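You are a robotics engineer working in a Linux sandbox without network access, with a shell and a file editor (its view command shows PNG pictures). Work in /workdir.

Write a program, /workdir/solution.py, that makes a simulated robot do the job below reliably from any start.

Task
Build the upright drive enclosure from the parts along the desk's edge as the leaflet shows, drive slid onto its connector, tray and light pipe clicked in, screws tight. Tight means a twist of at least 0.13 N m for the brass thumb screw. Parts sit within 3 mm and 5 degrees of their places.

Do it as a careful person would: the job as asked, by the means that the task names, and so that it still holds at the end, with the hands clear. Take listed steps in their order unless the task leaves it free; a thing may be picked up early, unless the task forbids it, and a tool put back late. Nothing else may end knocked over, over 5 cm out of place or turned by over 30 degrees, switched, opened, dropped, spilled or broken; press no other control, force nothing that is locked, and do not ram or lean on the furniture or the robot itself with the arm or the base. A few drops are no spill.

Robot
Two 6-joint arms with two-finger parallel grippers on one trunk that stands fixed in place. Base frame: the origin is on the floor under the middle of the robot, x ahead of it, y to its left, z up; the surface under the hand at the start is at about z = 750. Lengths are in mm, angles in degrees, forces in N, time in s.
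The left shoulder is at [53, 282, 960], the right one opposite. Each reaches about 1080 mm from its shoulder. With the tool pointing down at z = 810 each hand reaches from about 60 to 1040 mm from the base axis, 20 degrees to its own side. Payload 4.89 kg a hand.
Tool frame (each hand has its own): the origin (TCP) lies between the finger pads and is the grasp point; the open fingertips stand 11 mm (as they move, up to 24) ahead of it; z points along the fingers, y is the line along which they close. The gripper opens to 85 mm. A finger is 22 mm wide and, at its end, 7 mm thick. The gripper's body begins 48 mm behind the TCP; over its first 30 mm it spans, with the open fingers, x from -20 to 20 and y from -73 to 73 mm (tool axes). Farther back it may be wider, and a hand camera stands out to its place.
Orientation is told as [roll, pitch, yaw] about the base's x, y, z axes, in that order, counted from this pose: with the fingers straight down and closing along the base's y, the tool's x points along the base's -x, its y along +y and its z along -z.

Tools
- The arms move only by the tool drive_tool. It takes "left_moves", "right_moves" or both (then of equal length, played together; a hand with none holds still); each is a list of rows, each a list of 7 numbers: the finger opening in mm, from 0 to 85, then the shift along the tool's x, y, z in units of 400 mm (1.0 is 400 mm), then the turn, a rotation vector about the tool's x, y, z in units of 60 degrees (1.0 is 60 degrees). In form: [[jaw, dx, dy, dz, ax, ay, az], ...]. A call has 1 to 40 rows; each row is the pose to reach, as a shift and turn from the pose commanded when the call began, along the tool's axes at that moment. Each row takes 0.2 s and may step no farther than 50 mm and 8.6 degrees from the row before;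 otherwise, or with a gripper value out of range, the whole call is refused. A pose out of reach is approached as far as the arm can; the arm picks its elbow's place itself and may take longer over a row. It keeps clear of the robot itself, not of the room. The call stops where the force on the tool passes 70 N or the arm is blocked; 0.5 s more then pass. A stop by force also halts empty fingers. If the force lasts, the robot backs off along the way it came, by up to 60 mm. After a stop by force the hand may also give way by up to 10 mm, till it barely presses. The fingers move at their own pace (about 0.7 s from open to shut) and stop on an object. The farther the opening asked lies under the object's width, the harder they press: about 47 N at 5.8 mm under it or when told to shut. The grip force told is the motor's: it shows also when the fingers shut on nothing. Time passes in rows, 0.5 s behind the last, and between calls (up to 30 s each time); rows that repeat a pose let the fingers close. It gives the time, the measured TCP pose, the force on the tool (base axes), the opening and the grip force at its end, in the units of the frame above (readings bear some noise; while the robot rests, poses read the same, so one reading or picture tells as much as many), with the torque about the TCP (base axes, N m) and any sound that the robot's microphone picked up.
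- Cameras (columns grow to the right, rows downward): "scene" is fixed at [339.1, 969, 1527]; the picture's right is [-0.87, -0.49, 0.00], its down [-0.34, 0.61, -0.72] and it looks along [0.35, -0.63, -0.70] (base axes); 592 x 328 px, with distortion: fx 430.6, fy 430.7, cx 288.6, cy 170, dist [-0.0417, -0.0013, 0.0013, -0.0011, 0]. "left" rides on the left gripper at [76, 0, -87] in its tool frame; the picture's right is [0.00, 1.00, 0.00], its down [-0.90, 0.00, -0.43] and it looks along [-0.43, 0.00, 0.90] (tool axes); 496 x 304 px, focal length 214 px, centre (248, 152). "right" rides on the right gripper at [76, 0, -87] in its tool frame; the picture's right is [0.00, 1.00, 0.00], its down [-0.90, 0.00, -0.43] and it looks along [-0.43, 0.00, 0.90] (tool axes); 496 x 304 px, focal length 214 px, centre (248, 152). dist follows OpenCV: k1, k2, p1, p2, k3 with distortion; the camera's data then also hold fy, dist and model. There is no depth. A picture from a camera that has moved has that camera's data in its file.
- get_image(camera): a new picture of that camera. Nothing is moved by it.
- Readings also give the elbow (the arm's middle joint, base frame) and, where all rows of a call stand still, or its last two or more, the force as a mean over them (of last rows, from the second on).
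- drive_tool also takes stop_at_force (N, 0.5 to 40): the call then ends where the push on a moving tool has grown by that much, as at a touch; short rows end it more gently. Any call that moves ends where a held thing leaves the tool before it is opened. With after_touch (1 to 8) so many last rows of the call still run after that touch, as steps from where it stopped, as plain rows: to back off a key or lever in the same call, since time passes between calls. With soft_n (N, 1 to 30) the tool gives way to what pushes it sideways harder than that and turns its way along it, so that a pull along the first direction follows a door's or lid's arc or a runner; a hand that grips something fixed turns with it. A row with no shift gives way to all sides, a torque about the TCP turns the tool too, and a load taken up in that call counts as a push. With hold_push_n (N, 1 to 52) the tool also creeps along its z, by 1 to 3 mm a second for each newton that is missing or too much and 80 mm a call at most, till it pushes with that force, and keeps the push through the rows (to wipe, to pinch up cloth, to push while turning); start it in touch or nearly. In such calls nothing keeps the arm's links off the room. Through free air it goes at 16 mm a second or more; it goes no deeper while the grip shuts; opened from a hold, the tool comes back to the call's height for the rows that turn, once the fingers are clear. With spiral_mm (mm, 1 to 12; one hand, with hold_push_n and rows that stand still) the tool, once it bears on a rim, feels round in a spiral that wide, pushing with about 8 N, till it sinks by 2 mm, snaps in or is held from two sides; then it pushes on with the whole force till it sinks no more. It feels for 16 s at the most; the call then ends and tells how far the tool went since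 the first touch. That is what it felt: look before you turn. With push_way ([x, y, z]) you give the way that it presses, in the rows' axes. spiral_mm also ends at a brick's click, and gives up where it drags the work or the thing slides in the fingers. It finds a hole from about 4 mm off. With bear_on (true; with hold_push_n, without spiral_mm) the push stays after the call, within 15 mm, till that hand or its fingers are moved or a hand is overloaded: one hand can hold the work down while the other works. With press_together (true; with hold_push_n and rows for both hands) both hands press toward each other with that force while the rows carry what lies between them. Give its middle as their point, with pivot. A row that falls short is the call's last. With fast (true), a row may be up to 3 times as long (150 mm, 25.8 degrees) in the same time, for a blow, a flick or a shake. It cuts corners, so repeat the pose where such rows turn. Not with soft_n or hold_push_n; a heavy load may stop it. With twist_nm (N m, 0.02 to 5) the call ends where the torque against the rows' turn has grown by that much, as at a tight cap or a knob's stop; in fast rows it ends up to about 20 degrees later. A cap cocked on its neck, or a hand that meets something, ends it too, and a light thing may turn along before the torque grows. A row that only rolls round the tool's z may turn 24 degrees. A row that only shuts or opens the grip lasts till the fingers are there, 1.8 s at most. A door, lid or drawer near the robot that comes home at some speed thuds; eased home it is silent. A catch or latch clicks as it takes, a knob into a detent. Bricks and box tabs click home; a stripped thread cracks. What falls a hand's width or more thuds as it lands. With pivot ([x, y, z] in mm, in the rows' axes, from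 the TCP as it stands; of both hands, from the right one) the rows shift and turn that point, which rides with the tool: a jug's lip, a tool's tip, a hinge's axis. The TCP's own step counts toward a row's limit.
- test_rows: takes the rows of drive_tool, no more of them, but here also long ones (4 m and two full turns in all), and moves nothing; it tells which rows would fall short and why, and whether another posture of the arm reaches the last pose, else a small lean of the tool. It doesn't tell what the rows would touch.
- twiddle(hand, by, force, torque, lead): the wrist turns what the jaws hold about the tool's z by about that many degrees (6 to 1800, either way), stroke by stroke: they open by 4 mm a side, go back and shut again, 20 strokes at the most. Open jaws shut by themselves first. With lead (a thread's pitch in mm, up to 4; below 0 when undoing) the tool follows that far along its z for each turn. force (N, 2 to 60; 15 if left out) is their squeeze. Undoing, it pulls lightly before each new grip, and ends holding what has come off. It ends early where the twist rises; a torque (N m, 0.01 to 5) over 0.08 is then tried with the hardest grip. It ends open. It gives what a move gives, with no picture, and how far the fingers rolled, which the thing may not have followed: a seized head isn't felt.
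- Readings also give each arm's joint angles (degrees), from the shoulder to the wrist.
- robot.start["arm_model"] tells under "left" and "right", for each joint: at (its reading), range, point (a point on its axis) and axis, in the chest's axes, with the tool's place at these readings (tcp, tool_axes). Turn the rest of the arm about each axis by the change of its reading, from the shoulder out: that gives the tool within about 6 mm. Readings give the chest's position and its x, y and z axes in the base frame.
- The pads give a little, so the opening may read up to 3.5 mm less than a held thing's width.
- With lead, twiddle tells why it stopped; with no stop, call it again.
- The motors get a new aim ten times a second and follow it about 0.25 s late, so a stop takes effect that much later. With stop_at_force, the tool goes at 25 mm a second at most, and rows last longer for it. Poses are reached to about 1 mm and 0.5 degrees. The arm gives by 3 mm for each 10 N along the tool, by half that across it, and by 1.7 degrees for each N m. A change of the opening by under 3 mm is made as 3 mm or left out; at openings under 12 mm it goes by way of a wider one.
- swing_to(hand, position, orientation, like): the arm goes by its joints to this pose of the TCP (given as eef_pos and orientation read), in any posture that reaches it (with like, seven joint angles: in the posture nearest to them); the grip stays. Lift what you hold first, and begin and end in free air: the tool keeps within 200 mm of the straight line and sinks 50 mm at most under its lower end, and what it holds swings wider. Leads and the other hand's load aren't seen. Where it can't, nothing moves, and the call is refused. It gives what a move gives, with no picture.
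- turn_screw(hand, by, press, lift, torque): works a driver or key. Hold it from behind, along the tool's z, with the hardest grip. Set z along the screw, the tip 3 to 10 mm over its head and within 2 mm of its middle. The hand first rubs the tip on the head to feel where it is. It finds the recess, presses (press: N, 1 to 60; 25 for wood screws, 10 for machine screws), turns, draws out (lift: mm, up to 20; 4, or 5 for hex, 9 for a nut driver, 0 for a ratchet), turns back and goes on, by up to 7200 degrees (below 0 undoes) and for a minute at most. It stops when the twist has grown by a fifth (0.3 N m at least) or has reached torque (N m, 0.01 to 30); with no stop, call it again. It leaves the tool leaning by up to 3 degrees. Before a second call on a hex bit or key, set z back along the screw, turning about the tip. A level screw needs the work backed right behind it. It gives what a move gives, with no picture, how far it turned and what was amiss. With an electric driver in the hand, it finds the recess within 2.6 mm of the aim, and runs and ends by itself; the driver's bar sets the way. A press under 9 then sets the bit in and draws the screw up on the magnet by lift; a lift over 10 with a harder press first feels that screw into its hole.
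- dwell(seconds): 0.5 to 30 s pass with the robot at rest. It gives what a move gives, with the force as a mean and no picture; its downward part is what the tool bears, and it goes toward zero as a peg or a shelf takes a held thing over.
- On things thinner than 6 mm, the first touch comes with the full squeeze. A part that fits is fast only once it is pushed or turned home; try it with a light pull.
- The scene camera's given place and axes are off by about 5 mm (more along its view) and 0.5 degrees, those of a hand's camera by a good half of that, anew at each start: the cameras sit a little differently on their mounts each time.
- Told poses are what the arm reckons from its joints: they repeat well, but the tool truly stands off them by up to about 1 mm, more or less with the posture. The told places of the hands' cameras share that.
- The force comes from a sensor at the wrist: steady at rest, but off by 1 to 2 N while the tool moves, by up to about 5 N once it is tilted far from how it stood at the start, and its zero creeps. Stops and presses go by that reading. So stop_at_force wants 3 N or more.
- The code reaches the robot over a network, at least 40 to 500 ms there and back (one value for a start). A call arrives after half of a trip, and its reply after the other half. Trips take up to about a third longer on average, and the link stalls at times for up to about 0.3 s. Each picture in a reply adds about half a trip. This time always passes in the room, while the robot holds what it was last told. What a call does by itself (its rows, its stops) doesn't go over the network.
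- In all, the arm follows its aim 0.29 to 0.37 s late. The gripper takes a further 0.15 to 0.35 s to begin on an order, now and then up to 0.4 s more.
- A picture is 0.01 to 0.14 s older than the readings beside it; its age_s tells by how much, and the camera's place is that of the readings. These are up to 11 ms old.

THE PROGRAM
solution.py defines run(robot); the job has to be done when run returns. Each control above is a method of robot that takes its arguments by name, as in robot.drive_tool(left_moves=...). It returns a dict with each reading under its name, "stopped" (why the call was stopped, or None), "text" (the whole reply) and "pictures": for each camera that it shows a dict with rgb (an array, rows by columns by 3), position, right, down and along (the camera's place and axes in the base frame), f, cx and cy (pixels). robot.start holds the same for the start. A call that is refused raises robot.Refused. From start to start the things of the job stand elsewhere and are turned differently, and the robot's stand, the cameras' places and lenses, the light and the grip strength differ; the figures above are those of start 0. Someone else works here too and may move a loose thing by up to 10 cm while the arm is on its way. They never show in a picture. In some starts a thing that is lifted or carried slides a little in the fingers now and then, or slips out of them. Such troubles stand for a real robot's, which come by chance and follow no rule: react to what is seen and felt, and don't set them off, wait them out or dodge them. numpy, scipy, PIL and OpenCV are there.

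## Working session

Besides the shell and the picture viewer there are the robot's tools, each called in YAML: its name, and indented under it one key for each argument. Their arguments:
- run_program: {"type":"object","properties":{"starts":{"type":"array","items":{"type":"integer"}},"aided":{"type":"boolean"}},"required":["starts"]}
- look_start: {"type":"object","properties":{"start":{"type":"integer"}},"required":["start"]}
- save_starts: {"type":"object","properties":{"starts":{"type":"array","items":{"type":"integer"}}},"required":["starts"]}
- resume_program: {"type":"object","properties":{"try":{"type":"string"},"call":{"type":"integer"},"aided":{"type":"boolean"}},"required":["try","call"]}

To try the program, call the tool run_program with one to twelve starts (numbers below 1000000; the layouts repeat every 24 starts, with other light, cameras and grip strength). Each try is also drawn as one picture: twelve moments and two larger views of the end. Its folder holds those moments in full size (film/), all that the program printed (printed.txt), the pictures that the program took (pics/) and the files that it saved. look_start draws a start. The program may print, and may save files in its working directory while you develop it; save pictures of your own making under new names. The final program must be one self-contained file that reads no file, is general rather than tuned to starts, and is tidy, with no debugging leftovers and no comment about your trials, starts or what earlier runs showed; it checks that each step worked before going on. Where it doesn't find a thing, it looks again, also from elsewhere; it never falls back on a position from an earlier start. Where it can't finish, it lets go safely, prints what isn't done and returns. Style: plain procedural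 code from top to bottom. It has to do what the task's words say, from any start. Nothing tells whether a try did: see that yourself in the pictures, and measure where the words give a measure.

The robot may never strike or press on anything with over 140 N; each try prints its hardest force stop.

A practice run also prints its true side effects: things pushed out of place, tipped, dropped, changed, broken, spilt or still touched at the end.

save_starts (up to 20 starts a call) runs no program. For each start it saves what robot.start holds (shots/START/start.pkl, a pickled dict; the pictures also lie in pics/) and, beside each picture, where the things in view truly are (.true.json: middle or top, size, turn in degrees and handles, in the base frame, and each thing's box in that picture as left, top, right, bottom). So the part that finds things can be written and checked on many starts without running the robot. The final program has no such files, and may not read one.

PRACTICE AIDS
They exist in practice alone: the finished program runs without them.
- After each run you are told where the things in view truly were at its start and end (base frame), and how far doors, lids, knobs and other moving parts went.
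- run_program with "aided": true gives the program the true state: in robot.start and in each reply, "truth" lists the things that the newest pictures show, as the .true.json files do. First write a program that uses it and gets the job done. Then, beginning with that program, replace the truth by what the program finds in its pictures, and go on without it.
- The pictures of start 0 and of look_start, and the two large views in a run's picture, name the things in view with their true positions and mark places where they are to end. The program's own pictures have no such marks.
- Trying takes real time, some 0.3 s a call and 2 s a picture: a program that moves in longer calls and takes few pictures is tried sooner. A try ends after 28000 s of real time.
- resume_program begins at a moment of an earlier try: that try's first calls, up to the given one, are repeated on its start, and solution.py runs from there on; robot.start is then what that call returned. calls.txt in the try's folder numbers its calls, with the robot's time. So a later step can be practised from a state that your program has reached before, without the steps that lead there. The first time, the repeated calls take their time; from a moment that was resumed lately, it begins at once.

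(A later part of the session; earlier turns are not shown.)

```bash
cd /workdir && cat dev/src/60_plan.py
```

```text
# ---------------------------------------------------------------- the steps, and the ways to grip

def make_step(kind, base, seat, entry, drop=0):
    """A part's seat on an earlier part, how far above it the part is lined up, and from how high it is let drop."""
    return SimpleNamespace(kind=kind, base=base, seat=seat, entry=entry, drop=drop)


STEPS = [make_step('stand', None, UPRIGHT, 20),
         make_step('tray', 'stand', shift(z=11), 14),
         *(make_step('pad', 'tray', shift(x, 0, 4), 28, 18) for x in (POCKETS[0] + 0.3, POCKETS[2] - 0.3, POCKETS[1])),
         make_step('board', 'tray', shift(71.7, 0, 8), 27),
         make_step('drive', 'tray', shift(-19, 0, 14), 118),
         make_step('wedge', 'tray', shift(-88.8, 0, 8), 123, 31),
         make_step('rail', 'drive', shift(-5.75, 6.6, 101.6), 10),
         make_step('sleeve', 'tray', shift(z=8), 124),
         *(make_step('screw', 'sleeve', shift(x, 0, 120), 17) for x in SCREW_HOLES),
         make_step('pipe', 'sleeve', shift(PIPE_HOLE, 0, 120), 20, 7.5)]
ORDER = [step.kind for step in STEPS]
DRIVE_TRAVEL = 9.5
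SLACK, APPROACH, LIFT = 12, 45, 35


def pinches(points, width, depth, leans, faces=(UPRIGHT,), symmetry=360, fits=True):
    """Grips of either hand round the points, the handiest first.

    The fingertips reach `depth` beyond the point. A face turns z toward the hand and y along the jaws, and the hand
    leans about y. The part looks the same after each turn by `symmetry`. `fits` marks grips that can seat it.
    """
    grips = []
    for (rank, point), face, lean, flip, side in itertools.product(enumerate(points), faces, leans, (0, 180), SIDES):
        sine, cosine = abs(np.sin(np.radians(lean))), np.cos(np.radians(lean))
        edge = min(11, depth / (2 * sine + 1e-9))
        offset = shift(np.sign(lean) * (edge - 11), 0, (depth - edge * sine) / cosine - fingertip(width))
        grips.append(SimpleNamespace(side=side, pose=shift(*point) @ face @ turn(y=-lean) @ DOWN @ offset @ turn(z=flip),
                                     width=width, symmetry=symmetry, fits=fits, spot=None,
                                     cost=abs(lean) / 12 + (rank + 1) // 2))
    return sorted(grips, key=cost_of)


def cost_of(choice):
    return choice.cost


def fan(most, stride):
    return range(-most, most + 1, stride)


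CROSSED = [turn(x=way) @ turn(z=way) for way in (90, -90)]
GRIPS = {
    'stand': pinches([(np.mean(PEGS), 0, 14)], np.ptp(PEGS) + 9, 3.5, fan(30, 10), [turn(z=90)]),
    'tray': pinches([(8, 0, 18), (-8, 0, 18), (-24, 0, 18)], 34.4, 7, fan(16, 8))
    + pinches([(96, 0, 108)], 34, 14, fan(45, 15), [turn(z=90)], fits=False)
    + pinches([(96, 0, 108)], 34, 14, (-20, -33), CROSSED, fits=False)
    + pinches([(10, 0, 13.3)], 26.7, 8, fan(30, 15), FLANKS, fits=False),
    'pad': pinches([(0, 0, 8)], 24, 2, fan(16, 8), symmetry=90)
    + pinches([(0, 0, 6)], 24, 4.5, fan(45, 15), symmetry=90, fits=False),
    'board': pinches([(-6, 0, 88)], 30, 8, fan(30, 10))
    + pinches([(0, 0, 84)], 30, 4.5, fan(45, 45), ENDS)
    + pinches([(0, 0, 84)], 13, 9, (0, -45), CROSSED, fits=False),
    'drive': pinches([(0, 0, 86), (-25, 0, 86), (25, 0, 86)], 26, 15, fan(30, 10)),
    'wedge': pinches([(0, 0, 98)], 24, 7, fan(45, 15), symmetry=180)
    + pinches([(0, 0, 94)], 24, 3.5, (0, 45), ENDS[:1], symmetry=180)
    + pinches([(0, 0, 94)], 10.9, 8, (0, -45), CROSSED[:1], symmetry=180, fits=False),
    'rail': pinches([(0, 0, 6.5), (30, 0, 6.5)], 12, 3.5, fan(45, 15), symmetry=180)
    + pinches([(52, 0, 6.5), (0, 0, 11)], 12, 3.5, [0], symmetry=180, fits=False)
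    + pinches([(30, 0, 5)], 10, 4, (0, -45), FLANKS, symmetry=180, fits=False)
    + pinches([(30, 0, 5)], 12, 3.5, (0, -45), [turn(x=180)], symmetry=180, fits=False),
    'sleeve': pinches([(0, 0, 110), (-40, 0, 110), (40, 0, 110)], 40.5, 12, fan(40, 10))
    + pinches([(-75, 0, 106), (75, 0, 106)], 40.5, 16, fan(40, 20), fits=False)
    + pinches([(111.7, 0, 119)], 2, 15.7, [-55], FLANKS, symmetry=180, fits=False),
    'screw': pinches([(0, 0, 7)], 19.3, 5, [0], symmetry=30)
    + pinches([(0, 0, 7)], 19.3, 7, (15, 30), symmetry=30, fits=False)
    + pinches([(0, 0, 7)], 19.3, 8, (0, 35, 55), ENDS[:1], symmetry=30, fits=False)
    + pinches([(0, 0, -5)], 19.3, 8.3, [-45], ENDS[:1], symmetry=30, fits=False),
    'pipe': pinches([(0, 0, 9.5)], 13, 5.3, (35, 45, 55), ENDS[:1], symmetry=30)
    + pinches([(0, 0, 5)], 13, 5.3, fan(25, 25), ENDS[:1], symmetry=30, fits=False)
    + pinches([(0, 0, -12.3)], 6, 5.2, [-45], ENDS[:1], symmetry=30, fits=False),
    'rail holder': pinches([(0, 0, 6), (35, 0, 6), (66, 0, 6)], 24, 4, fan(30, 15), symmetry=180),
    'parts holder': pinches([(0, 0, 12), (30, 0, 12)], 50, 9, fan(30, 15), symmetry=180),
    'drive holder': pinches([(0, 0, 12), (30, 0, 12)], 60, 9, fan(30, 15), symmetry=180),
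}
GRIPS = {kind: [grip for grip in grips if gap(hand_bodies(grip.pose, grip.width + SLACK), [(SHAPES[kind], UPRIGHT)]) > 0.9]
         for kind, grips in GRIPS.items()}
PUSH_GRIPS = pinches([(-48, 0, 84)], 26, 20, fan(10, 10))
POST_GRIPS = pinches([(100, 0, 118)], 33.5, 11, (0, -10, -20, -30, -45))
POKES = pinches([(0, 0, 0)], 0, 0, fan(20, 10), symmetry=30)
NUDGES = pinches([(0, 0, 6)], 0, 6, fan(24, 8))


def part(kind):
    return next(thing for thing in state.things if thing.kind == kind)


def placed(step):
    return next((thing for thing in state.things if thing.step is step), None)


def joined(thing):
    """The things that move as one with this thing."""
    return [each for each in state.things if each is thing or (thing.step and each.step)]


def loose(*kinds):
    """The things of these kinds, or else all parts, that are not built in yet."""
    return [thing for thing in state.things if thing.kind in (kinds or ORDER) and not thing.step]


def seat_of(step):
    """Where the step's part belongs in the base frame."""
    if not step.base:
        return state.site
    below = next(each for each in STEPS if each.kind == step.base)
    return (part(step.base).pose if placed(below) else seat_of(below)) @ step.seat


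# ---------------------------------------------------------------- planning

CELL, CORNER, CELLS = 4, np.array([500, -700]), (125, 275)
FRINGE = make_shape(box((-300, 0), 2000, (-9, -5)), box((315, 600), 2000, (-9, -5)), box(1200, (-900, -680), (-9, -5)),
                    spacing=500)


def effort(grip, at, rise, obstacles):
    """How awkward it is for the hand to come to that pose and to rise from it; infinite where it cannot."""
    poses = at, at @ shift(z=-APPROACH), shift(z=rise) @ at
    strain, room = 0, np.inf
    for pose in poses[::-1]:
        angles = joints(grip.side, pose, state.spare) if pose[2, 2] < 0.1 else None
        if angles is None:
            return np.inf
        strain = max(strain, (25 / leeway(angles)).sum())
    for pose in poses:
        room = min(room, arm_gap(grip.side, pose, grip.width and grip.width + SLACK, obstacles))
        if room < 0.4:
            return np.inf
    return strain + 12 / (room + 1) + sum(6 * (norm(step_of(inv(at) @ failed)) < 7) for failed in state.shunned)


def holds(grips, pose, obstacles, rise=LIFT):
    """Those of the grips that a hand can have on a part at the pose, each with the tool's pose there and its cost."""
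    for grip in grips:
        ways = [pose @ turn(z=yaw) @ grip.pose for yaw in range(0, 360, grip.symmetry)]
        efforts = [effort(grip, at, rise, obstacles) for at in ways]
        if min(efforts) < np.inf:
            yield SimpleNamespace(**{**vars(grip), 'cost': grip.cost + min(efforts), 'at': ways[np.argmin(efforts)]})


def best(choices):
    return min(choices, key=cost_of, default=None)


def push_holds(drive_pose, tray_pose, obstacles):
    """Pairs of holds with which one hand pushes the drive while the other steadies the tray."""
    for pusher in holds(PUSH_GRIPS, drive_pose, obstacles, 0):
        arm = arm_bodies(pusher.side, shift(*DRIVE_TRAVEL * tray_pose[:3, 0]) @ pusher.at, 40)
        for helper in holds([grip for grip in POST_GRIPS if grip.side != pusher.side], tray_pose, obstacles + arm, 0):
            if arm_gap(helper.side, helper.at, 45, arm) > 11:
                yield SimpleNamespace(pusher=pusher, helper=helper, cost=pusher.cost + helper.cost)


def seat_holds(grips, step, obstacles):
    """Those of the grips with which the step can be done."""
    pose, leaflet = shift(z=step.drop) @ seat_of(step), [body(part('leaflet'))]
    for hold in holds((grip for grip in grips if grip.fits), pose, obstacles, step.entry - step.drop + 8):
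        if step.kind == 'drive' and not any(push_holds(pose, pose @ inv(step.seat), leaflet)):
            return
        if step.kind == 'screw' and gap([(PALM, hold.at @ turn(z=roll)) for roll in range(0, 360, 30)], leaflet) < 10:
            continue
        yield hold


def footprint(bodies, corner, cells):
    image = np.zeros(cells, np.uint8)
    for shape, pose in bodies:
        for solid in shape.solids:
            outline = ((carry(pose, solid)[:, :2] - corner)[:, ::-1] / CELL).round().astype(np.int32)
            cv2.fillConvexPoly(image, cv2.convexHull(outline), 1)
    return image


def clearances(bodies, others):
    """For each cell of the desk: how far the bodies, shifted there from the origin, stay from the others."""
    room = CELL * cv2.distanceTransform(1 - footprint(others, CORNER, CELLS), cv2.DIST_L2, 5).clip(0, 100)
    return cv2.erode(room, footprint(bodies, -35 * CELL, (71, 71)))


def cheapest_cells(costs, block):
    """The cost and place of the cheapest cell in each block of the desk that has one."""
    for first in itertools.product(*(range(0, count, block) for count in CELLS)):
        patch = costs[first[0]:first[0] + block, first[1]:first[1] + block]
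        if patch.min() < np.inf:
            yield patch.min(), *CORNER + CELL * np.add(first, np.unravel_index(patch.argmin(), patch.shape))


def distances_from(point):
    return norm(CORNER + CELL * np.indices(CELLS).transpose(1, 2, 0) - point[:2], axis=2)


def envelope(site):
    """The room that the finished enclosure takes up."""
    return [(SHAPES['stand'], site), (SHAPES['sleeve'], site @ shift(z=18))]


def free_spots(thing, obstacles):
    """Poses in which the thing can be put down for a while, the handiest first. Holders only shift a little."""
    shape, spots = SHAPES[thing.kind], []
    others, remoteness = [*obstacles, (FRINGE, shift(state.front))], distances_from((state.front + 80, 0)) / 100
    rests = [(turn(z=yaw) @ rest, odds) for rest, odds in RESTS.get(thing.kind, [(UPRIGHT, 1)])
             for yaw in range(0, GRIPS[thing.kind][0].symmetry if abs(rest[2, 2]) > 0.9 else 360, 30)]
    if 'holder' in thing.kind:
        rests = [(turn(*turn_of(thing.pose)), 1)]
        remoteness = np.where(distances_from(state.homes[thing.kind]) < 32, 0, np.inf)
    for rest, odds in rests:
        pose = resting(thing.kind, rest)
        room, top = clearances([(shape, pose)], others), carry(pose, shape.corners)[:, 2].max() - DESK
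        costs = np.where(room > 9, remoteness + (150 + 3 * top) / room.clip(1, 60 + top / 2) + 20 / odds - 10, np.inf)
        spots += [SimpleNamespace(cost=cost, pose=shift(x, y) @ pose) for cost, x, y in sorted(cheapest_cells(costs, 25))[:12]]
    return sorted(spots, key=cost_of)


def relay(thing, starts, ends, obstacles, reserved):
    """A hold that brings the thing to a spot from which it is nearer to being gripped in one of the `ends`."""
    obstacles = obstacles + envelope(state.site) * (thing.kind != 'stand')
    spots = [spot for spot in free_spots(thing, obstacles) if gap([(SHAPES[thing.kind], spot.pose)], reserved) > 10]
    for _ in range(3):
        useful, options = [], []
        for spot in spots:
            if len(options) < 8 and any(holds(ends, spot.pose, obstacles)):
                useful.append(spot.pose)
                if hold := best(holds(starts, spot.pose, obstacles)):
                    hold.spot = spot.pose
                    hold.cost += spot.cost + best(holds(ends, spot.pose, obstacles)).cost
                    options.append(hold)
        if options:
            return best(options)
        ends = [grip for grip in GRIPS[thing.kind] if any(any(holds([grip], pose, obstacles)) for pose in useful)]
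    return None


def plan(thing, step=None, reserved=()):
    """The next move toward the step: a thing and a hold on it, which has a spot unless it seats the thing.

    Without a step, the thing is to leave the reserved room. Where neighbours are in the hand's way, the move takes
    one of them away instead.
    """
    grips, shape = GRIPS[thing.kind], SHAPES[thing.kind]
    places = [body(thing)] + ([(shape, seat_of(step))] if step else [])
    neighbours = sorted((each for each in loose(*GRIPS) if each is not thing), key=lambda each: gap(
        [body(each)], places, 150) - carry(each.pose, SHAPES[each.kind].middle)[2] + 25 * ('holder' in each.kind))
    for count in range(6):
        obstacles = on_desk(thing, *neighbours[:count])
        on_top = [body(each) for each in neighbours[count:] if 'holder' not in each.kind]
        starts = list(holds(grips, thing.pose, obstacles)) if gap([(shape, shift(z=8) @ thing.pose)], on_top) > -1 else []
        hold = step and best(seat_holds(starts, step, obstacles))
        if starts and not hold:
            ends = seat_holds(grips, step, obstacles) if step else (grip for grip in grips if grip.fits)
            hold = relay(thing, starts, list(ends), obstacles, reserved)
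        if hold and not count:
            return thing, hold
        if hold and len(reserved) < 40:
            hands = [hand_bodies(at @ shift(z=-back), hold.width + SLACK)
                     for at in (hold.at, best(holds([hold], thing.pose, obstacles)).at) for back in (0, APPROACH)]
            return plan(neighbours[count - 1], None, sum(hands, [*reserved, (shape, hold.at @ inv(hold.pose))]))
    raise Setback(f'there is no way to handle the {thing.kind}')


def in_the_way():
    """The loose parts that lie on the building site, or that the enclosure would put out of the hands' reach."""
    taken, fixed = envelope(state.site), on_desk(*loose())
    return [thing for thing in loose() if thing.kind != 'stand' and (
        gap([body(thing)], taken[:1 if thing.kind == 'tray' else 2]) < 5
        or thing.kind != 'tray' and gap([body(thing)], taken, 110) < 110
        and not any(holds(GRIPS[thing.kind], thing.pose, taken + fixed)) and any(holds(GRIPS[thing.kind], thing.pose, fixed)))]


def next_move(step):
    """Clears the site first; of like parts, it takes the one that is seated most easily."""
    def toil(thing):
        hold = best(seat_holds(holds(GRIPS[thing.kind], thing.pose, on_desk(thing)), step, on_desk(thing)))
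        return hold.cost if hold else 100 + norm((thing.pose - seat_of(step))[:3, 3])

    if step.kind in ('stand', 'tray') and (things := in_the_way()):
        return plan(things[0])
    return plan(min(loose(step.kind), key=toil), step)


def rehearse():
    """Plays the whole job through in thought. Gives how much work it is; infinite where it gets stuck."""
    real, total, steps = state.things, 0, list(STEPS)
    state.things = [SimpleNamespace(**vars(thing)) for thing in real]
    with contextlib.suppress(Setback):
        while steps and total < 500:
            thing, hold = next_move(steps[0])
            pose = seat_of(steps[0]) if hold.spot is None else hold.spot
            total += (hold.cost / 4 + 3 + SHAPES[thing.kind].radius / 25) * (pose is not thing.pose)
            thing.pose, thing.step = pose, steps.pop(0) if hold.spot is None else None
    state.things = real
    return np.inf if steps else total


def site_cost(starts):
    """Roughly how much work it is to build at the site; infinite where a step cannot be done there."""
    if (gap(envelope(state.site), on_desk(*loose())) < 4
            or not all(any(seat_holds(GRIPS[step.kind], step, [])) for step in reversed(STEPS))):
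        return np.inf
    moved = in_the_way()
    total = sum(3 + SHAPES[thing.kind].radius / 25 for thing in moved) + max(0, state.front + 100 - state.site[0, 3]) / 12
    gone = []
    for step in STEPS:
        thing = next(each for each in loose(step.kind) if not any(each is one for one in gone))
        gone.append(thing)
        obstacles = on_desk(*gone, *moved) + [(SHAPES['tray'], seat_of(STEPS[1]))] * (len(gone) > 2)
        direct = best(itertools.islice(seat_holds(starts[id(thing)], step, obstacles), 3))
        hold = direct or best(itertools.islice(seat_holds(GRIPS[step.kind], step, obstacles), 3))
        if not hold:
            return np.inf
        total += hold.cost / 4 + (0 if direct else 4 + SHAPES[thing.kind].radius / 25)
    return total


def roomiest(x, y, yaw):
    """Of the sites right round this one, the one that keeps farthest from the holders and the leaflet."""
    sites = [shift(x + dx, y + dy, DESK) @ turn(z=yaw) for dx, dy in itertools.product((0, -2, 2), repeat=2)]
    return max(sites, key=lambda site: gap(envelope(site), on_desk(*loose()), 8))


def choose_site():
    """Picks the place for the stand at which both arms can do all steps with the least shifting of other parts."""
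    stand, state.spare = part('stand'), 11
    fixed = [*on_desk(*loose()), (FRINGE, shift(state.front + 6))]
    stretch = sum((distances_from(SHOULDER * (1, sign, 1)) - 860).clip(0) / 12 for sign in SIDES.values())
    sites = []
    for yaw in range(0, 180, 10):
        taken = envelope(turn(z=yaw))
        room = clearances(taken, fixed)
        costs = np.where((room > 3) & (stretch < 11), stretch + abs(yaw - 90) / 30 + 2 * (room < 7), np.inf)
        for thing in loose():
            if thing is not stand:
                costs += (3 + SHAPES[thing.kind].radius / 25) * (clearances(taken, [body(thing)]) < 9)
        sites += [(*cell, yaw + flip) for cell in cheapest_cells(costs, 8) for flip in (0, 180)]
    starts = {id(thing): sorted(holds(GRIPS[thing.kind], thing.pose, on_desk(thing, *loose(*ORDER[:ORDER.index(thing.kind) + 1]))),
                                key=cost_of) for thing in loose()}
    options = []
    for state.site in itertools.chain([stand.pose], (roomiest(x, y, yaw) for _, x, y, yaw in sorted(sites))):
        if (cost := site_cost(starts)) < np.inf:
            options.append(SimpleNamespace(site=state.site, cost=cost - 4 * (state.site is stand.pose)))
        if len(options) == 16:
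            break
    if not options:
        raise Setback('there is no room to build')
    state.spare, rehearsed = 8, []
    for state.site in (option.site for option in sorted(options, key=cost_of) if len(rehearsed) < 3):
        if (cost := rehearse()) < np.inf:
            rehearsed.append(SimpleNamespace(site=state.site, cost=cost))
    state.site = best(rehearsed or options).site
```

```bash
cd /workdir && cat dev/src/70_look.py
```

```text
# ---------------------------------------------------------------- looking

# Places from which the hands overlook the desk: x, y, yaw and lean.
STATIONS = {'left': [(680, 400, 0, 0), (700, 180, 0, 0), (820, 120, 0, 8), (860, 360, 0, 0), (860, 330, 150, 0),
                     (810, 110, 120, 0), (740, 60, 90, 0)],
            'right': [(700, -500, 0, 0), (700, -260, 0, 0), (700, -20, 0, 0), (820, -60, 0, 12), (860, -300, 0, 5),
                      (860, -540, 0, 5), (850, -400, -150, 0), (820, -150, -120, 0)]}
# Large and colourful things come first: what has been found is left out when looking for the rest.
INVENTORY = ['sleeve', 'leaflet', 'tray', 'board', 'rail', 'wedge', 'parts holder', 'stand', 'drive', 'drive holder',
             'rail holder', 'screw', 'screw', 'pad', 'pad', 'pad', 'pipe']
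# Turns that leave a part's outline much the same, and the height of the point about which they go.
FLIPS = {'rail': (5, [*FLANKS, turn(x=180)]), 'board': (48, [turn(x=180), turn(y=180), turn(z=180)]),
         'wedge': (52, [turn(x=180)]), 'sleeve': (60, [turn(x=180)])}


def middle_of(thing):
    return carry(thing.pose, SHAPES[thing.kind].middle)


def top_of(thing):
    return np.r_[middle_of(thing)[:2], carry(thing.pose, SHAPES[thing.kind].corners)[:, 2].max()]


def relocate(thing, pose):
    motion = pose @ inv(thing.pose)
    for each in joined(thing):
        each.pose = motion @ each.pose


def shelves():
    """The heights at which a part that fell may have come to lie: on the desk, on low things, on the enclosure."""
    tops = [top_of(thing)[2] for thing in state.things if thing.step and thing.kind in ('drive', 'sleeve')]
    return [DESK, DESK + 10, DESK + 20, *sorted(tops)[-1:]]


def miss(thing, reason):
    """Notes that the thing is not where it seemed to be."""
    thing.missed = True
    state.mirages[thing.kind].append(middle_of(thing))
    return Setback(f'the {thing.kind} {reason}')


def overview(attempt):
    """Views of the whole desk, from other places at each attempt. The first ones also calibrate the cameras."""
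    views = []
    for side, stations in STATIONS.items():
        seen = []
        for x, y, yaw, lean in stations:
            station = shift(x - 15 * (attempt % 2), y + 25 * SIDES[side] * (attempt % 3), DESK + 310)
            travel(side, station @ turn(z=yaw) @ turn(y=-lean) @ DOWN, 85)
            seen.append(look(side))
        if state.mounts[side] is CAMERA:
            state.mounts[side] = calibrate(seen)
        views += [make_view(view.rgb, view.tool, state.mounts[side], 85, view.f, view.centre) for view in seen]
    return views


def take_stock(views):
    """Keeps the things that are still seen in their places, and searches the desk for all others."""
    state.front = state.front or desk_front(views)
    again = bool(state.things)
    state.things = [thing for thing in state.things if thing.step or thing.doubted or (
        not thing.missed and refined(thing.kind, thing.pose, views, on_desk(thing))[1] > 0.35)]
    for index, kind in enumerate(INVENTORY):
        if sum(thing.kind == kind for thing in state.things) > INVENTORY[:index].count(kind):
            continue
        area = (state.front, -680), (1030, 900) if kind == 'leaflet' else (1010, 480)
        doubted = again and kind in ORDER
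        if kind == 'drive holder' and state.things[-1].kind == 'drive':
            pose = state.things[-1].pose
        else:
            pose, _ = find(kind, views, area, on_desk(), shelves() if doubted else [DESK], state.mirages[kind])
        if pose is None:
            raise Setback(f'the {kind} is not to be seen')
        if kind not in ORDER:
            pose = shift(*pose[:2, 3], DESK) @ turn(z=np.degrees(np.arctan2(pose[1, 0], pose[0, 0])))
        state.homes.setdefault(kind, pose[:2, 3])
        state.things.append(SimpleNamespace(kind=kind, pose=pose, hand=None, step=None, missed=False, doubted=doubted,
                                            side='left' if pose[1, 3] > 0 else 'right'))


def viewpoints(side, thing, point):
    """Two tool poses from which the camera sees the thing well round the point, from different sides."""
    shape, pose = body(thing)
    spots = carry(pose, shape.points[::len(shape.points) // 40 + 1])
    axis, screens, options = np.cross((0, 0, 1), toward_shoulder(side, point)), on_desk(thing), []
    for height, lean, yaw in itertools.product((60, 100, 150, 210), (0, 15, 30), range(0, 360, 30)):
        at = shift(*point) @ turn(*lean * axis) @ turn(z=yaw) @ DOWN @ shift(z=-height)
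        if joints(side, at, 6) is not None:
            view = SimpleNamespace(pose=at @ CAMERA, hand=hand_bodies(at, 85)[:1], **state.lens)
            ray = point - view.pose[:3, 3]
            options.append(SimpleNamespace(at=at, way=unit(ray), worth=in_sight(view, spots, screens).mean() ** 2 / norm(ray)))
    for _ in range(2):
        options.sort(key=lambda option: -option.worth)
        chosen = next((option for option in options if arm_gap(side, option.at, 85, on_desk()) > 11), None)
        if not chosen:
            raise Setback(f'there is no room to look at the {thing.kind}')
        yield chosen.at
        for option in options:
            option.worth *= min(0.7, norm(np.cross(option.way, chosen.way)))


def displacement(bodies, views, frame, spread, screens):
    """Like `fit`, but a large motion is believed only if it fits clearly better than a small one."""
    near, far = (fit(bodies, views, frame, limit, screens) for limit in (np.minimum(spread, 0.4), spread))
    return far if far[1] > near[1] + 0.08 else near


def refit(thing, guess, views):
    """The thing's pose near the guess, fitted together with all that is joined to it, and how well it fits."""
    shape, group = SHAPES[thing.kind], joined(thing)
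    tilt = 0.1 + (thing.kind in TILTING and not thing.step)
    motion, match = displacement([(SHAPES[each.kind], guess @ inv(thing.pose) @ each.pose) for each in group], views,
                                 shift(*carry(guess, shape.middle)), (3, 3, 1, tilt, tilt, 1 + 100 / shape.radius),
                                 on_desk(*group))
    return motion @ guess, match


def lookalikes(kind, pose):
    """Poses that are easily taken for this one."""
    shape, (level, flips) = SHAPES[kind], FLIPS.get(kind, (0, []))
    poses = [pose @ shift(z=level) @ flip @ shift(z=-level) for flip in flips]
    if norm(np.ptp(carry(pose, shape.corners), axis=0)[:2]) < 55:
        hub = shift(*carry(pose, shape.solids[0].mean(axis=0)))
        poses += [hub @ turn(z=yaw) @ inv(hub) @ pose for yaw in range(30, 360, 30)]
    return poses


def evidence(thing, pose, match, views):
    """How much speaks for the pose: edges that are borne out, not being sunk in the desk, and being near the last one."""
    bodies = [(SHAPES[thing.kind], pose)]
    edges = sum(len(visible_edges(bodies, view)[0]) for view in views) / len(SHAPES[thing.kind].points)
    return (match - 0.38) * edges - 0.05 * max(0, DESK - 1.5 - lowest(bodies)) - norm((pose - thing.pose)[:3, 3]) / 4000


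def search(thing, views):
    """The pose of a loose thing, and how well it fits. It may have been moved, turned, tipped over or propped up."""
    kind, middle, screens = thing.kind, middle_of(thing)[:2], on_desk(thing)
    pose, match = refit(thing, thing.pose, views)
    found, _ = find(kind, views, (middle - 120, middle + 120), screens, [DESK] if match > 0.5 else shelves())
    if found is not None and (rival := refit(thing, found, views))[1] > match + 0.06:
        pose, match = rival
    if match < 0.5:
        for guess in [pose] + [found] * (found is not None):
            motion, better = hunt((SHAPES[kind], guess), views, shift(*carry(guess, SHAPES[kind].middle)), (4, 4, 4, 7, 7, 5), screens)
            if better > match + 0.12:
                pose, match = motion @ guess, better
    fits = [(pose, match), *(refit(thing, guess, views) for guess in lookalikes(kind, pose))]
    pose, match = max(fits, key=lambda result: evidence(thing, *result, views))
    return right_way_round(kind, pose, views), match


def follow(thing, views):
    """The pose of a part that is built in, and how well it fits. The whole enclosure may have been moved."""
    leader, middle = refit(thing, thing.pose, views), middle_of(thing)[:2]
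    if leader[1] > 0.45:
        return leader
    marker = min(joined(thing), key=lambda each: INVENTORY.index(each.kind))
    found, _ = find(marker.kind, views, (middle - 120, middle + 120), on_desk(*joined(thing)), [marker.pose[2, 3]])
    rival = leader if found is None else refit(thing, found @ inv(marker.pose) @ thing.pose, views)
    return rival if rival[1] > leader[1] + 0.06 else leader


def track(thing, views):
    """Finds the thing again in close views."""
    pose, match = follow(thing, views) if thing.step else search(thing, views)
    thing.doubted = thing.missed = False
    if match < 0.33:
        raise miss(thing, 'is not where it was')
    relocate(thing, pose)
    polish(thing, views)


def polish(thing, views):
    relocate(thing, refined(thing.kind, thing.pose, views, on_desk(thing), 0.5, 0.5)[0])


def inspect(side, thing, point=None, subject=None):
    """Looks closely at the thing, at a point in its frame or at a subject on it, and corrects its pose."""
    subject = subject or thing
    for _ in range(3):
        before, views = middle_of(thing), []
        for at in viewpoints(side, subject, top_of(subject) if point is None else carry(thing.pose, point)):
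            travel(side, at, 85)
            views.append(look(side))
        track(thing, views)
        if norm(middle_of(thing) - before) < 10:
            return views
    raise Setback(f'the {thing.kind} does not keep still')


def confirm(thing, views, latest):
    """Checks in the latest view that the thing has stayed in its place, and corrects its pose from all views."""
    if len(visible_edges([body(thing)], latest, on_desk(thing))[0]) > 20:
        pose, match = refit(thing, thing.pose, [latest])
        if match < 0.25 or norm((pose - thing.pose)[:3, 3]) > 3.5:
            return False
    polish(thing, [*views, latest])
    return True
```

```bash
cd /workdir && cat dev/src/80_hands.py
```

```text
# ---------------------------------------------------------------- handling parts

# How far a part that has just been placed may be seen from its seat, along x, y and z.
LEEWAYS = {'pad': (28, 6, 7), 'drive': (12, 4, 2.5), 'screw': (4, 4, 8), 'pipe': (4, 4, 8)}


def grasp(hold, thing, views):
    """Comes up to the thing, looks once more and shuts the jaws on it. Gives the tool's pose aimed at, or None."""
    side, relative = hold.side, inv(thing.pose) @ hold.at
    travel(side, hold.at @ shift(z=-APPROACH), hold.width + SLACK)
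    if not confirm(thing, views, look(side)):
        return None
    at = thing.pose @ relative
    state.shunned.append(at)
    settle(side, at @ shift(z=-30), at[:3, 3], 0.6)
    feel(side, at, 4)
    if norm((tool(side) - at)[:3, 3]) > 3.5:
        raise Setback(f'the fingers met something on their way to the {thing.kind}')
    settle(side, at, at[:3, 3], 0.45)
    set_jaws(side, 0)
    if abs(opening(side) - hold.width) > 2.5 or not gripping(side):
        raise miss(thing, 'is not squarely between the jaws')
    return state.shunned.pop()


def pick_up(thing, hold):
    """Looks at the thing and lifts it. Tells whether it still lay so that the hold could be had."""
    side, views = hold.side, inspect(hold.side, thing)
    hold = best(holds([hold], thing.pose, on_desk(thing)))
    at = hold and grasp(hold, thing, views)
    if at is None:
        return False
    x, _, z, _, pitch, _ = step_of(inv(tool(side)) @ at)
    thing.hand = thing.side = side
    thing.origin, thing.grip, thing.in_hand = thing.pose, hold, shift(x, 0, z) @ turn(y=pitch) @ inv(hold.pose)
    if move(side, shift(z=LIFT) @ tool(side), 5, stop_at_force=16):
        if gripping(side):
            move(side, at, 3)
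            let_go(side)
        raise Setback(f'the {thing.kind} did not come along')
    return True


def slipped(thing):
    return opening(thing.hand) < thing.grip.width - 4 or not gripping(thing.hand)


def look_past(thing):
    """Takes a picture with the thing in hand, and follows it if it has slid in the fingers."""
    if slipped(thing):
        raise Setback(f'the {thing.kind} has left the hand')
    side = thing.hand
    view, pads = look(side), tool(side) @ shift(z=fingertip(opening(side)) - 8)
    motion, match = displacement([body(thing)], [view], pads, (2, 0.2, 2, 0.2, 2, 0.2), on_desk())
    if match < 0.45 and SHAPES[thing.kind].radius > 40:
        slide, better = hunt(body(thing), [view], pads, (4, 0.05, 6, 0.05, 3, 0.05), on_desk())
        motion = slide if better > match + 0.12 else motion
    edges = visible_edges([body(thing)], view, on_desk())[0]
    if abs(project(view, carry(motion, edges))[0] - project(view, edges)[0]).max(initial=0) > 2.5:
        thing.pose = motion @ thing.pose
        thing.in_hand = inv(tool(side)) @ thing.pose
    view.hand.append(body(thing))
    return view


def line_up(thing, pose, tolerance=0.2):
    """Brings the held thing to the pose, with most care for its lower end."""
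    foot = SHAPES[thing.kind].corners.min(axis=0) * (0, 0, 1)
    settle(thing.hand, pose @ inv(thing.in_hand), carry(pose, foot), tolerance)


def let_go(side):
    if thing := held(side):
        thing.hand = None
    set_jaws(side, min(85, opening(side) + SLACK))
    back = (tool(side) @ shift(z=-way) for way in range(5, APPROACH + 1, 8))
    drive(side, list(itertools.takewhile(lambda pose: joints(side, pose) is not None, back)))


def put_down(thing, pose):
    """Stands the held thing on the desk. If it touches early, it may have slid in the fingers, and is tried once more."""
    side = thing.hand
    for _ in range(2):
        travel(side, shift(z=25) @ pose @ inv(thing.in_hand))
        look_past(thing)
        line_up(thing, shift(z=18) @ pose, 0.5)
        if not feel(side, shift(z=-29) @ tool(side), 2):
            raise Setback(f'the {thing.kind} meets nothing')
        if thing.pose[2, 3] < pose[2, 3] + 6:
            break
    thing.doubted, thing.pose = thing.pose[2, 3] > pose[2, 3] + 6, pose
    let_go(side)


def sink(thing, level, beyond, within):
    """Lowers the held thing to the level, or as far beyond it, and feels round for the way in wherever it catches."""
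    side = thing.hand
    for attempt in range(4):
        feel(side, shift(z=level - beyond - thing.pose[2, 3]) @ tool(side))
        if thing.pose[2, 3] > level + within and not attempt:
            look_past(thing)
        if thing.pose[2, 3] > level + within:
            press(side, 10, spiral_mm=3)
            press(side, 1)
        if thing.pose[2, 3] < level + within:
            return
    raise Setback(f'the {thing.kind} does not go in')


def sink_pins(thing, pose, aside, depth):
    """Feels for the surface beside the holes first, then sinks the thing's pins that deep under it."""
    side = thing.hand
    move(side, shift(*aside) @ pose @ inv(thing.in_hand))
    if not feel(side, shift(z=-14) @ tool(side), 1.5):
        raise Setback(f'the {thing.kind} meets nothing')
    surface = thing.pose[2, 3]
    move(side, shift(z=6) @ tool(side))
    line_up(thing, shift(z=thing.pose[2, 3] - pose[2, 3]) @ pose)
    sink(thing, surface - depth, 4, 1.3)


def click_home(side, name):
    for push in 15, 30, 45, 52:
        press(side, push)
        if state.clicked:
            break
    press(side, 1)
    if not state.clicked:
        raise Setback(f'the {name} does not click in')


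def connect(thing):
    """Slides the drive onto its connector while the other hand steadies the tray by its thick post.

    The connector sits low, so the push comes from the drive's rear and slopes down: that keeps the drive level.
    """
    tray = part('tray')
    pair = best(push_holds(thing.pose, tray.pose, on_desk(thing, tray)))
    if not pair or grasp(pair.helper, tray, []) is None or grasp(pair.pusher, thing, []) is None:
        raise Setback('the hands get no hold to push the drive')
    side, level, anchor = pair.pusher.side, tool(pair.pusher.side), tool(pair.helper.side)
    along, sloping = tray.pose[:3, 0], (tray.pose @ turn(y=(15, 9, 20)[state.setbacks.count(state.finished) % 3]))[:3, 0]
    state.clicked = False
    for push in 8, 8, 12, 17, 22, 27, 33, 39, 45, 52, 52:
        before, aside = tool(side), force(side) @ tool(side)[:3, 1]
        easing = np.array([0, 0.1 * aside, 0, 0, turn_of(inv(before) @ level)[1], 0])
        press(side, push, sloping if push > 8 else along, [before @ nudge(easing * min(1, row / 4)) for row in range(1, 11)])
        gone = (tool(side) - before)[:3, 3] @ along
        if push == 8:
            thing.pose = thing.pose @ shift(gone)
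        elif state.clicked or gone > 7:
            break
    for _ in range(2):
        press(side, 1, sloping)
    if state.clicked:
        thing.pose = seat_of(thing.step) @ shift(DRIVE_TRAVEL)
    relocate(tray, shift(*(tool(pair.helper.side) - anchor)[:2, 3]) @ tray.pose)
    let_go(side)
    let_go(pair.helper.side)
    if not state.clicked:
        raise Setback('the drive does not go onto its connector')


def tighten(side):
    """Starts the thread of the gripped screw without letting go, then turns it down stroke by stroke."""
    rolls = (tool(side) @ turn(z=angle) for angle in range(20, 181, 20))
    press(side, 5, poses=list(itertools.takewhile(lambda pose: joints(side, pose, 5) is not None, rolls)), twist_nm=0.5)
    for _ in range(5):
        reason = note(state.robot.twiddle(hand=side, by=1800, torque=0.2, lead=0.8))['stopped']
        if reason:
            break
    let_go(side)
    if 'rose to the torque' not in (reason or ''):
        raise Setback('the screw does not run down and tighten')


def poke(grips, pose, obstacles):
    """Brings shut fingertips down to the pose, or as near as they get. Gives the hand."""
    hold = best(holds(grips, pose, obstacles))
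    if not hold:
        raise Setback('the fingertips have no room')
    travel(hold.side, shift(z=25) @ hold.at, 0)
    settle(hold.side, shift(z=12) @ hold.at, pose[:3, 3], 0.3)
    feel(hold.side, shift(z=-12) @ tool(hold.side), 2)
    return hold.side


def misfit(thing):
    """Looks at a part that has been placed. Gives the shift and turn of its top from where it should be."""
    base, shape = part(thing.step.base), SHAPES[thing.kind]
    views = inspect(thing.side, base, subject=thing)
    frame, tilt, fits = shift(*top_of(thing) - base.pose[:3, 3]) @ base.pose, 100 / shape.radius, []
    for x, z in [(x, 0) for x in fan(24, 6)] if thing.kind == 'pad' else [(0, z) for z in range(0, 31, 5)]:
        guess = frame @ shift(x, 0, z) @ inv(frame)
        motion, match = displacement([(shape, guess @ thing.pose)], views, guess @ frame, (1.5, 0.4, 1.5, tilt, tilt, 1),
                                     on_desk(thing))
        fits.append((match - 0.08 * bool(x or z), motion @ guess))
    match, motion = max(fits, key=lambda result: result[0])
    error = step_of(inv(frame) @ motion @ frame)
    if match < 0.3 or (abs(error[:3]) > LEEWAYS.get(thing.kind, (4, 4, 2.5))).any():
        thing.pose, thing.step, thing.doubted = motion @ thing.pose, None, True
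        raise Setback(f'the {thing.kind} is not in its seat')
    return error


def level_pad(pad):
    """Feels whether the pad is down in its pocket. From the rim it is rubbed round under the fingertips till it drops."""
    angles = np.linspace(0, 4 * np.pi, 39)
    for reach in 5, 6, 8, 10:
        error = misfit(pad)
        seat = seat_of(pad.step)
        side = poke(NUDGES, seat @ shift(error[0], 0, 10), on_desk(pad))
        press(side, 4)
        proud = lowest(hand_bodies(tool(side), 0)) - top_of(pad)[2]
        level = max(proud, error[2] - 0.6) < 0.25 * (reach - 4) and norm(error[3:5]) < reach - 1
        if not level:
            path = np.minimum(1, angles / 7) * [reach * np.cos(angles) - error[0], 3.5 * np.sin(angles), 0 * angles]
            drive(side, [shift(*seat[:3, :3] @ point) @ tool(side) for point in [*path.T, (-error[0], 0, 0)]])
        move(side, shift(z=LIFT) @ tool(side))
        if level:
            return
    raise Setback('the pad does not drop into its pocket')


def finish(thing):
    """Checks that a part which has been placed sits right, and makes it fast."""
    if thing.kind == 'pad':
        return level_pad(thing)
    error = misfit(thing)
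    if thing.kind == 'drive':
        connect(thing)
    elif thing.kind == 'screw':
        hold = best(holds([thing.grip], shift(z=error[2]) @ thing.pose, on_desk(thing)))
        if not hold or grasp(hold, part('sleeve'), []) is None:
            raise Setback('the hand gets no hold on the screw')
        tighten(hold.side)
    elif thing.kind == 'pipe':
        side = poke(POKES, seat_of(thing.step) @ shift(z=11), on_desk(thing))
        click_home(side, thing.kind)
        move(side, shift(z=LIFT) @ tool(side))


def fit_in(thing, step, spin, views):
    """Puts the held thing in its seat, spun about its axis as given. Tells whether it is fast already."""
    side, kind = thing.hand, thing.kind

    def over(rise, along=0):
        return seat_of(step) @ shift(along, 0, rise) @ spin

    travel(side, over(step.entry + 6, -5 * (kind == 'board')) @ inv(thing.in_hand))
    if not confirm(part(step.base), views, look_past(thing)):
        raise Setback(f'the {step.base} has moved')
    state.clicked = False
    if kind in ('rail', 'screw'):
        sink_pins(thing, over(step.entry), -8 * np.sign(step.seat[0, 3]) * seat_of(step)[:3, 0], 4 if kind == 'rail' else 5.5)
    else:
        line_up(thing, over(step.entry))
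        sink(thing, over(step.drop)[2, 3], 0 if step.drop else 5, 6 if kind == 'tray' else 3)
    if kind == 'tray':
        click_home(side, kind)
    elif kind == 'pad':
        line_up(thing, over(max(step.drop, thing.pose[2, 3] - seat_of(step)[2, 3] + 0.5)))
    thing.hand, thing.pose, thing.step = None, over(0), step
    (tighten if kind == 'screw' else let_go)(side)
    return kind in ('tray', 'screw')


# ---------------------------------------------------------------- the job

ATTEMPTS = 7


def advance(step):
    """Makes one move toward getting the step done, and tells whether it is done."""
    state.spare = 3
    if placed(step):
        finish(placed(step))
        return True
    state.spare = 6
    thing, hold = next_move(step)
    state.spare = 3
    if hold.spot is not None:
        if pick_up(thing, hold):
            put_down(thing, hold.at @ inv(hold.pose))
        return False
    if step.base:
        views = inspect(hold.side, part(step.base), step.seat[:3, 3])
        hold = best(seat_holds([hold], step, on_desk(thing)))
        return hold and pick_up(thing, hold) and fit_in(
            thing, step, inv(seat_of(step)) @ shift(z=-step.drop) @ hold.at @ inv(hold.pose), views)
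    if norm(step_of(inv(state.site) @ thing.pose)) > 4 and pick_up(thing, hold):
        put_down(thing, state.site)
    inspect(hold.side, thing)
    thing.step = step if norm(step_of(inv(state.site) @ thing.pose)) < 4 else None
    return thing.step


def build():
    """Does the steps that are left. Until the tray is on, the site is still open to choice."""
    if state.finished < 2:
        part('stand').step, state.finished = None, 0
        choose_site()
    for step in STEPS[state.finished:]:
        if not any(advance(step) for _ in range(12)):
            raise Setback(f'the {step.kind} gets no nearer to its seat')
        state.finished, state.clicked = state.finished + 1, False


def adopt(thing):
    """A part that came down right over a free seat counts as placed there, until a close look shows otherwise."""
    for step in STEPS[2:]:
        if step.kind == thing.kind == ORDER[state.finished] and not placed(step) and not thing.step:
            x, y, _ = abs(carry(inv(seat_of(step)), middle_of(thing)))
            if x < (26 if thing.kind == 'pad' else 12) and y < 14:
                thing.step, thing.pose, thing.doubted = step, seat_of(step), False


def clear_doubts():
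    """Looks closely at each part that fell, or that was found anew."""
    for thing in loose():
        if thing.doubted:
            with contextlib.suppress(Setback):
                inspect(thing.side, thing)
            thing.doubted = False
            if thing.kind == 'pad' and not thing.missed:
                adopt(thing)


def free_hands():
    """Puts down what is still held, and brings both arms to rest."""
    state.spare = 3
    for side in SIDES:
        if thing := held(side):
            with contextlib.suppress(Setback):
                set_jaws(side, 0)
            if slipped(thing):
                thing.hand, thing.doubted, thing.pose = None, True, shift(z=DESK - lowest([body(thing)])) @ thing.pose
                adopt(thing)
        if not held(side) and state.jaws[side] < 85:
            let_go(side)
    for side in SIDES:
        if thing := held(side):
            hold = relay(thing, [thing.grip], GRIPS[thing.kind], on_desk(), [])
            put_down(thing, hold.at @ inv(hold.pose) if hold else thing.origin)
    for side in sorted(SIDES, key=lambda side: -tool(side)[2, 3]):
        rest(side)


def give_up():
    """Lowers what is still held until it stands on something, and takes the hands away."""
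    for side in SIDES:
        if held(side):
            with contextlib.suppress(Setback):
                drive(side, straight(tool(side), shift(z=DESK - tool(side)[2, 3]) @ tool(side), 3), stop_at_force=6)
            let_go(side)
        drive(side, raised(side, tool(side), DESK + 310))


def run(robot):
    vars(state).update(robot=robot, reading=robot.start, jaws=dict.fromkeys(SIDES, 85), mounts=dict.fromkeys(SIDES, CAMERA),
                       things=[], homes={}, shunned=[], mirages={kind: [] for kind in SHAPES}, setbacks=[], front=None,
                       clicked=False, finished=0)
    while state.finished < len(STEPS) and state.setbacks.count(state.finished) < ATTEMPTS:
        try:
            if state.setbacks:
                free_hands()
            take_stock(overview(len(state.setbacks)))
            clear_doubts()
            build()
        except (Setback, robot.Refused) as trouble:
            print(f'Setback: {trouble}.')
            state.setbacks.append(state.finished)
    try:
        free_hands()
    except (Setback, robot.Refused):
        give_up()
    undone = ORDER[state.finished:]
    print(f'Not fitted: {", ".join(undone)}.' if undone else 'The enclosure is built.')
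```

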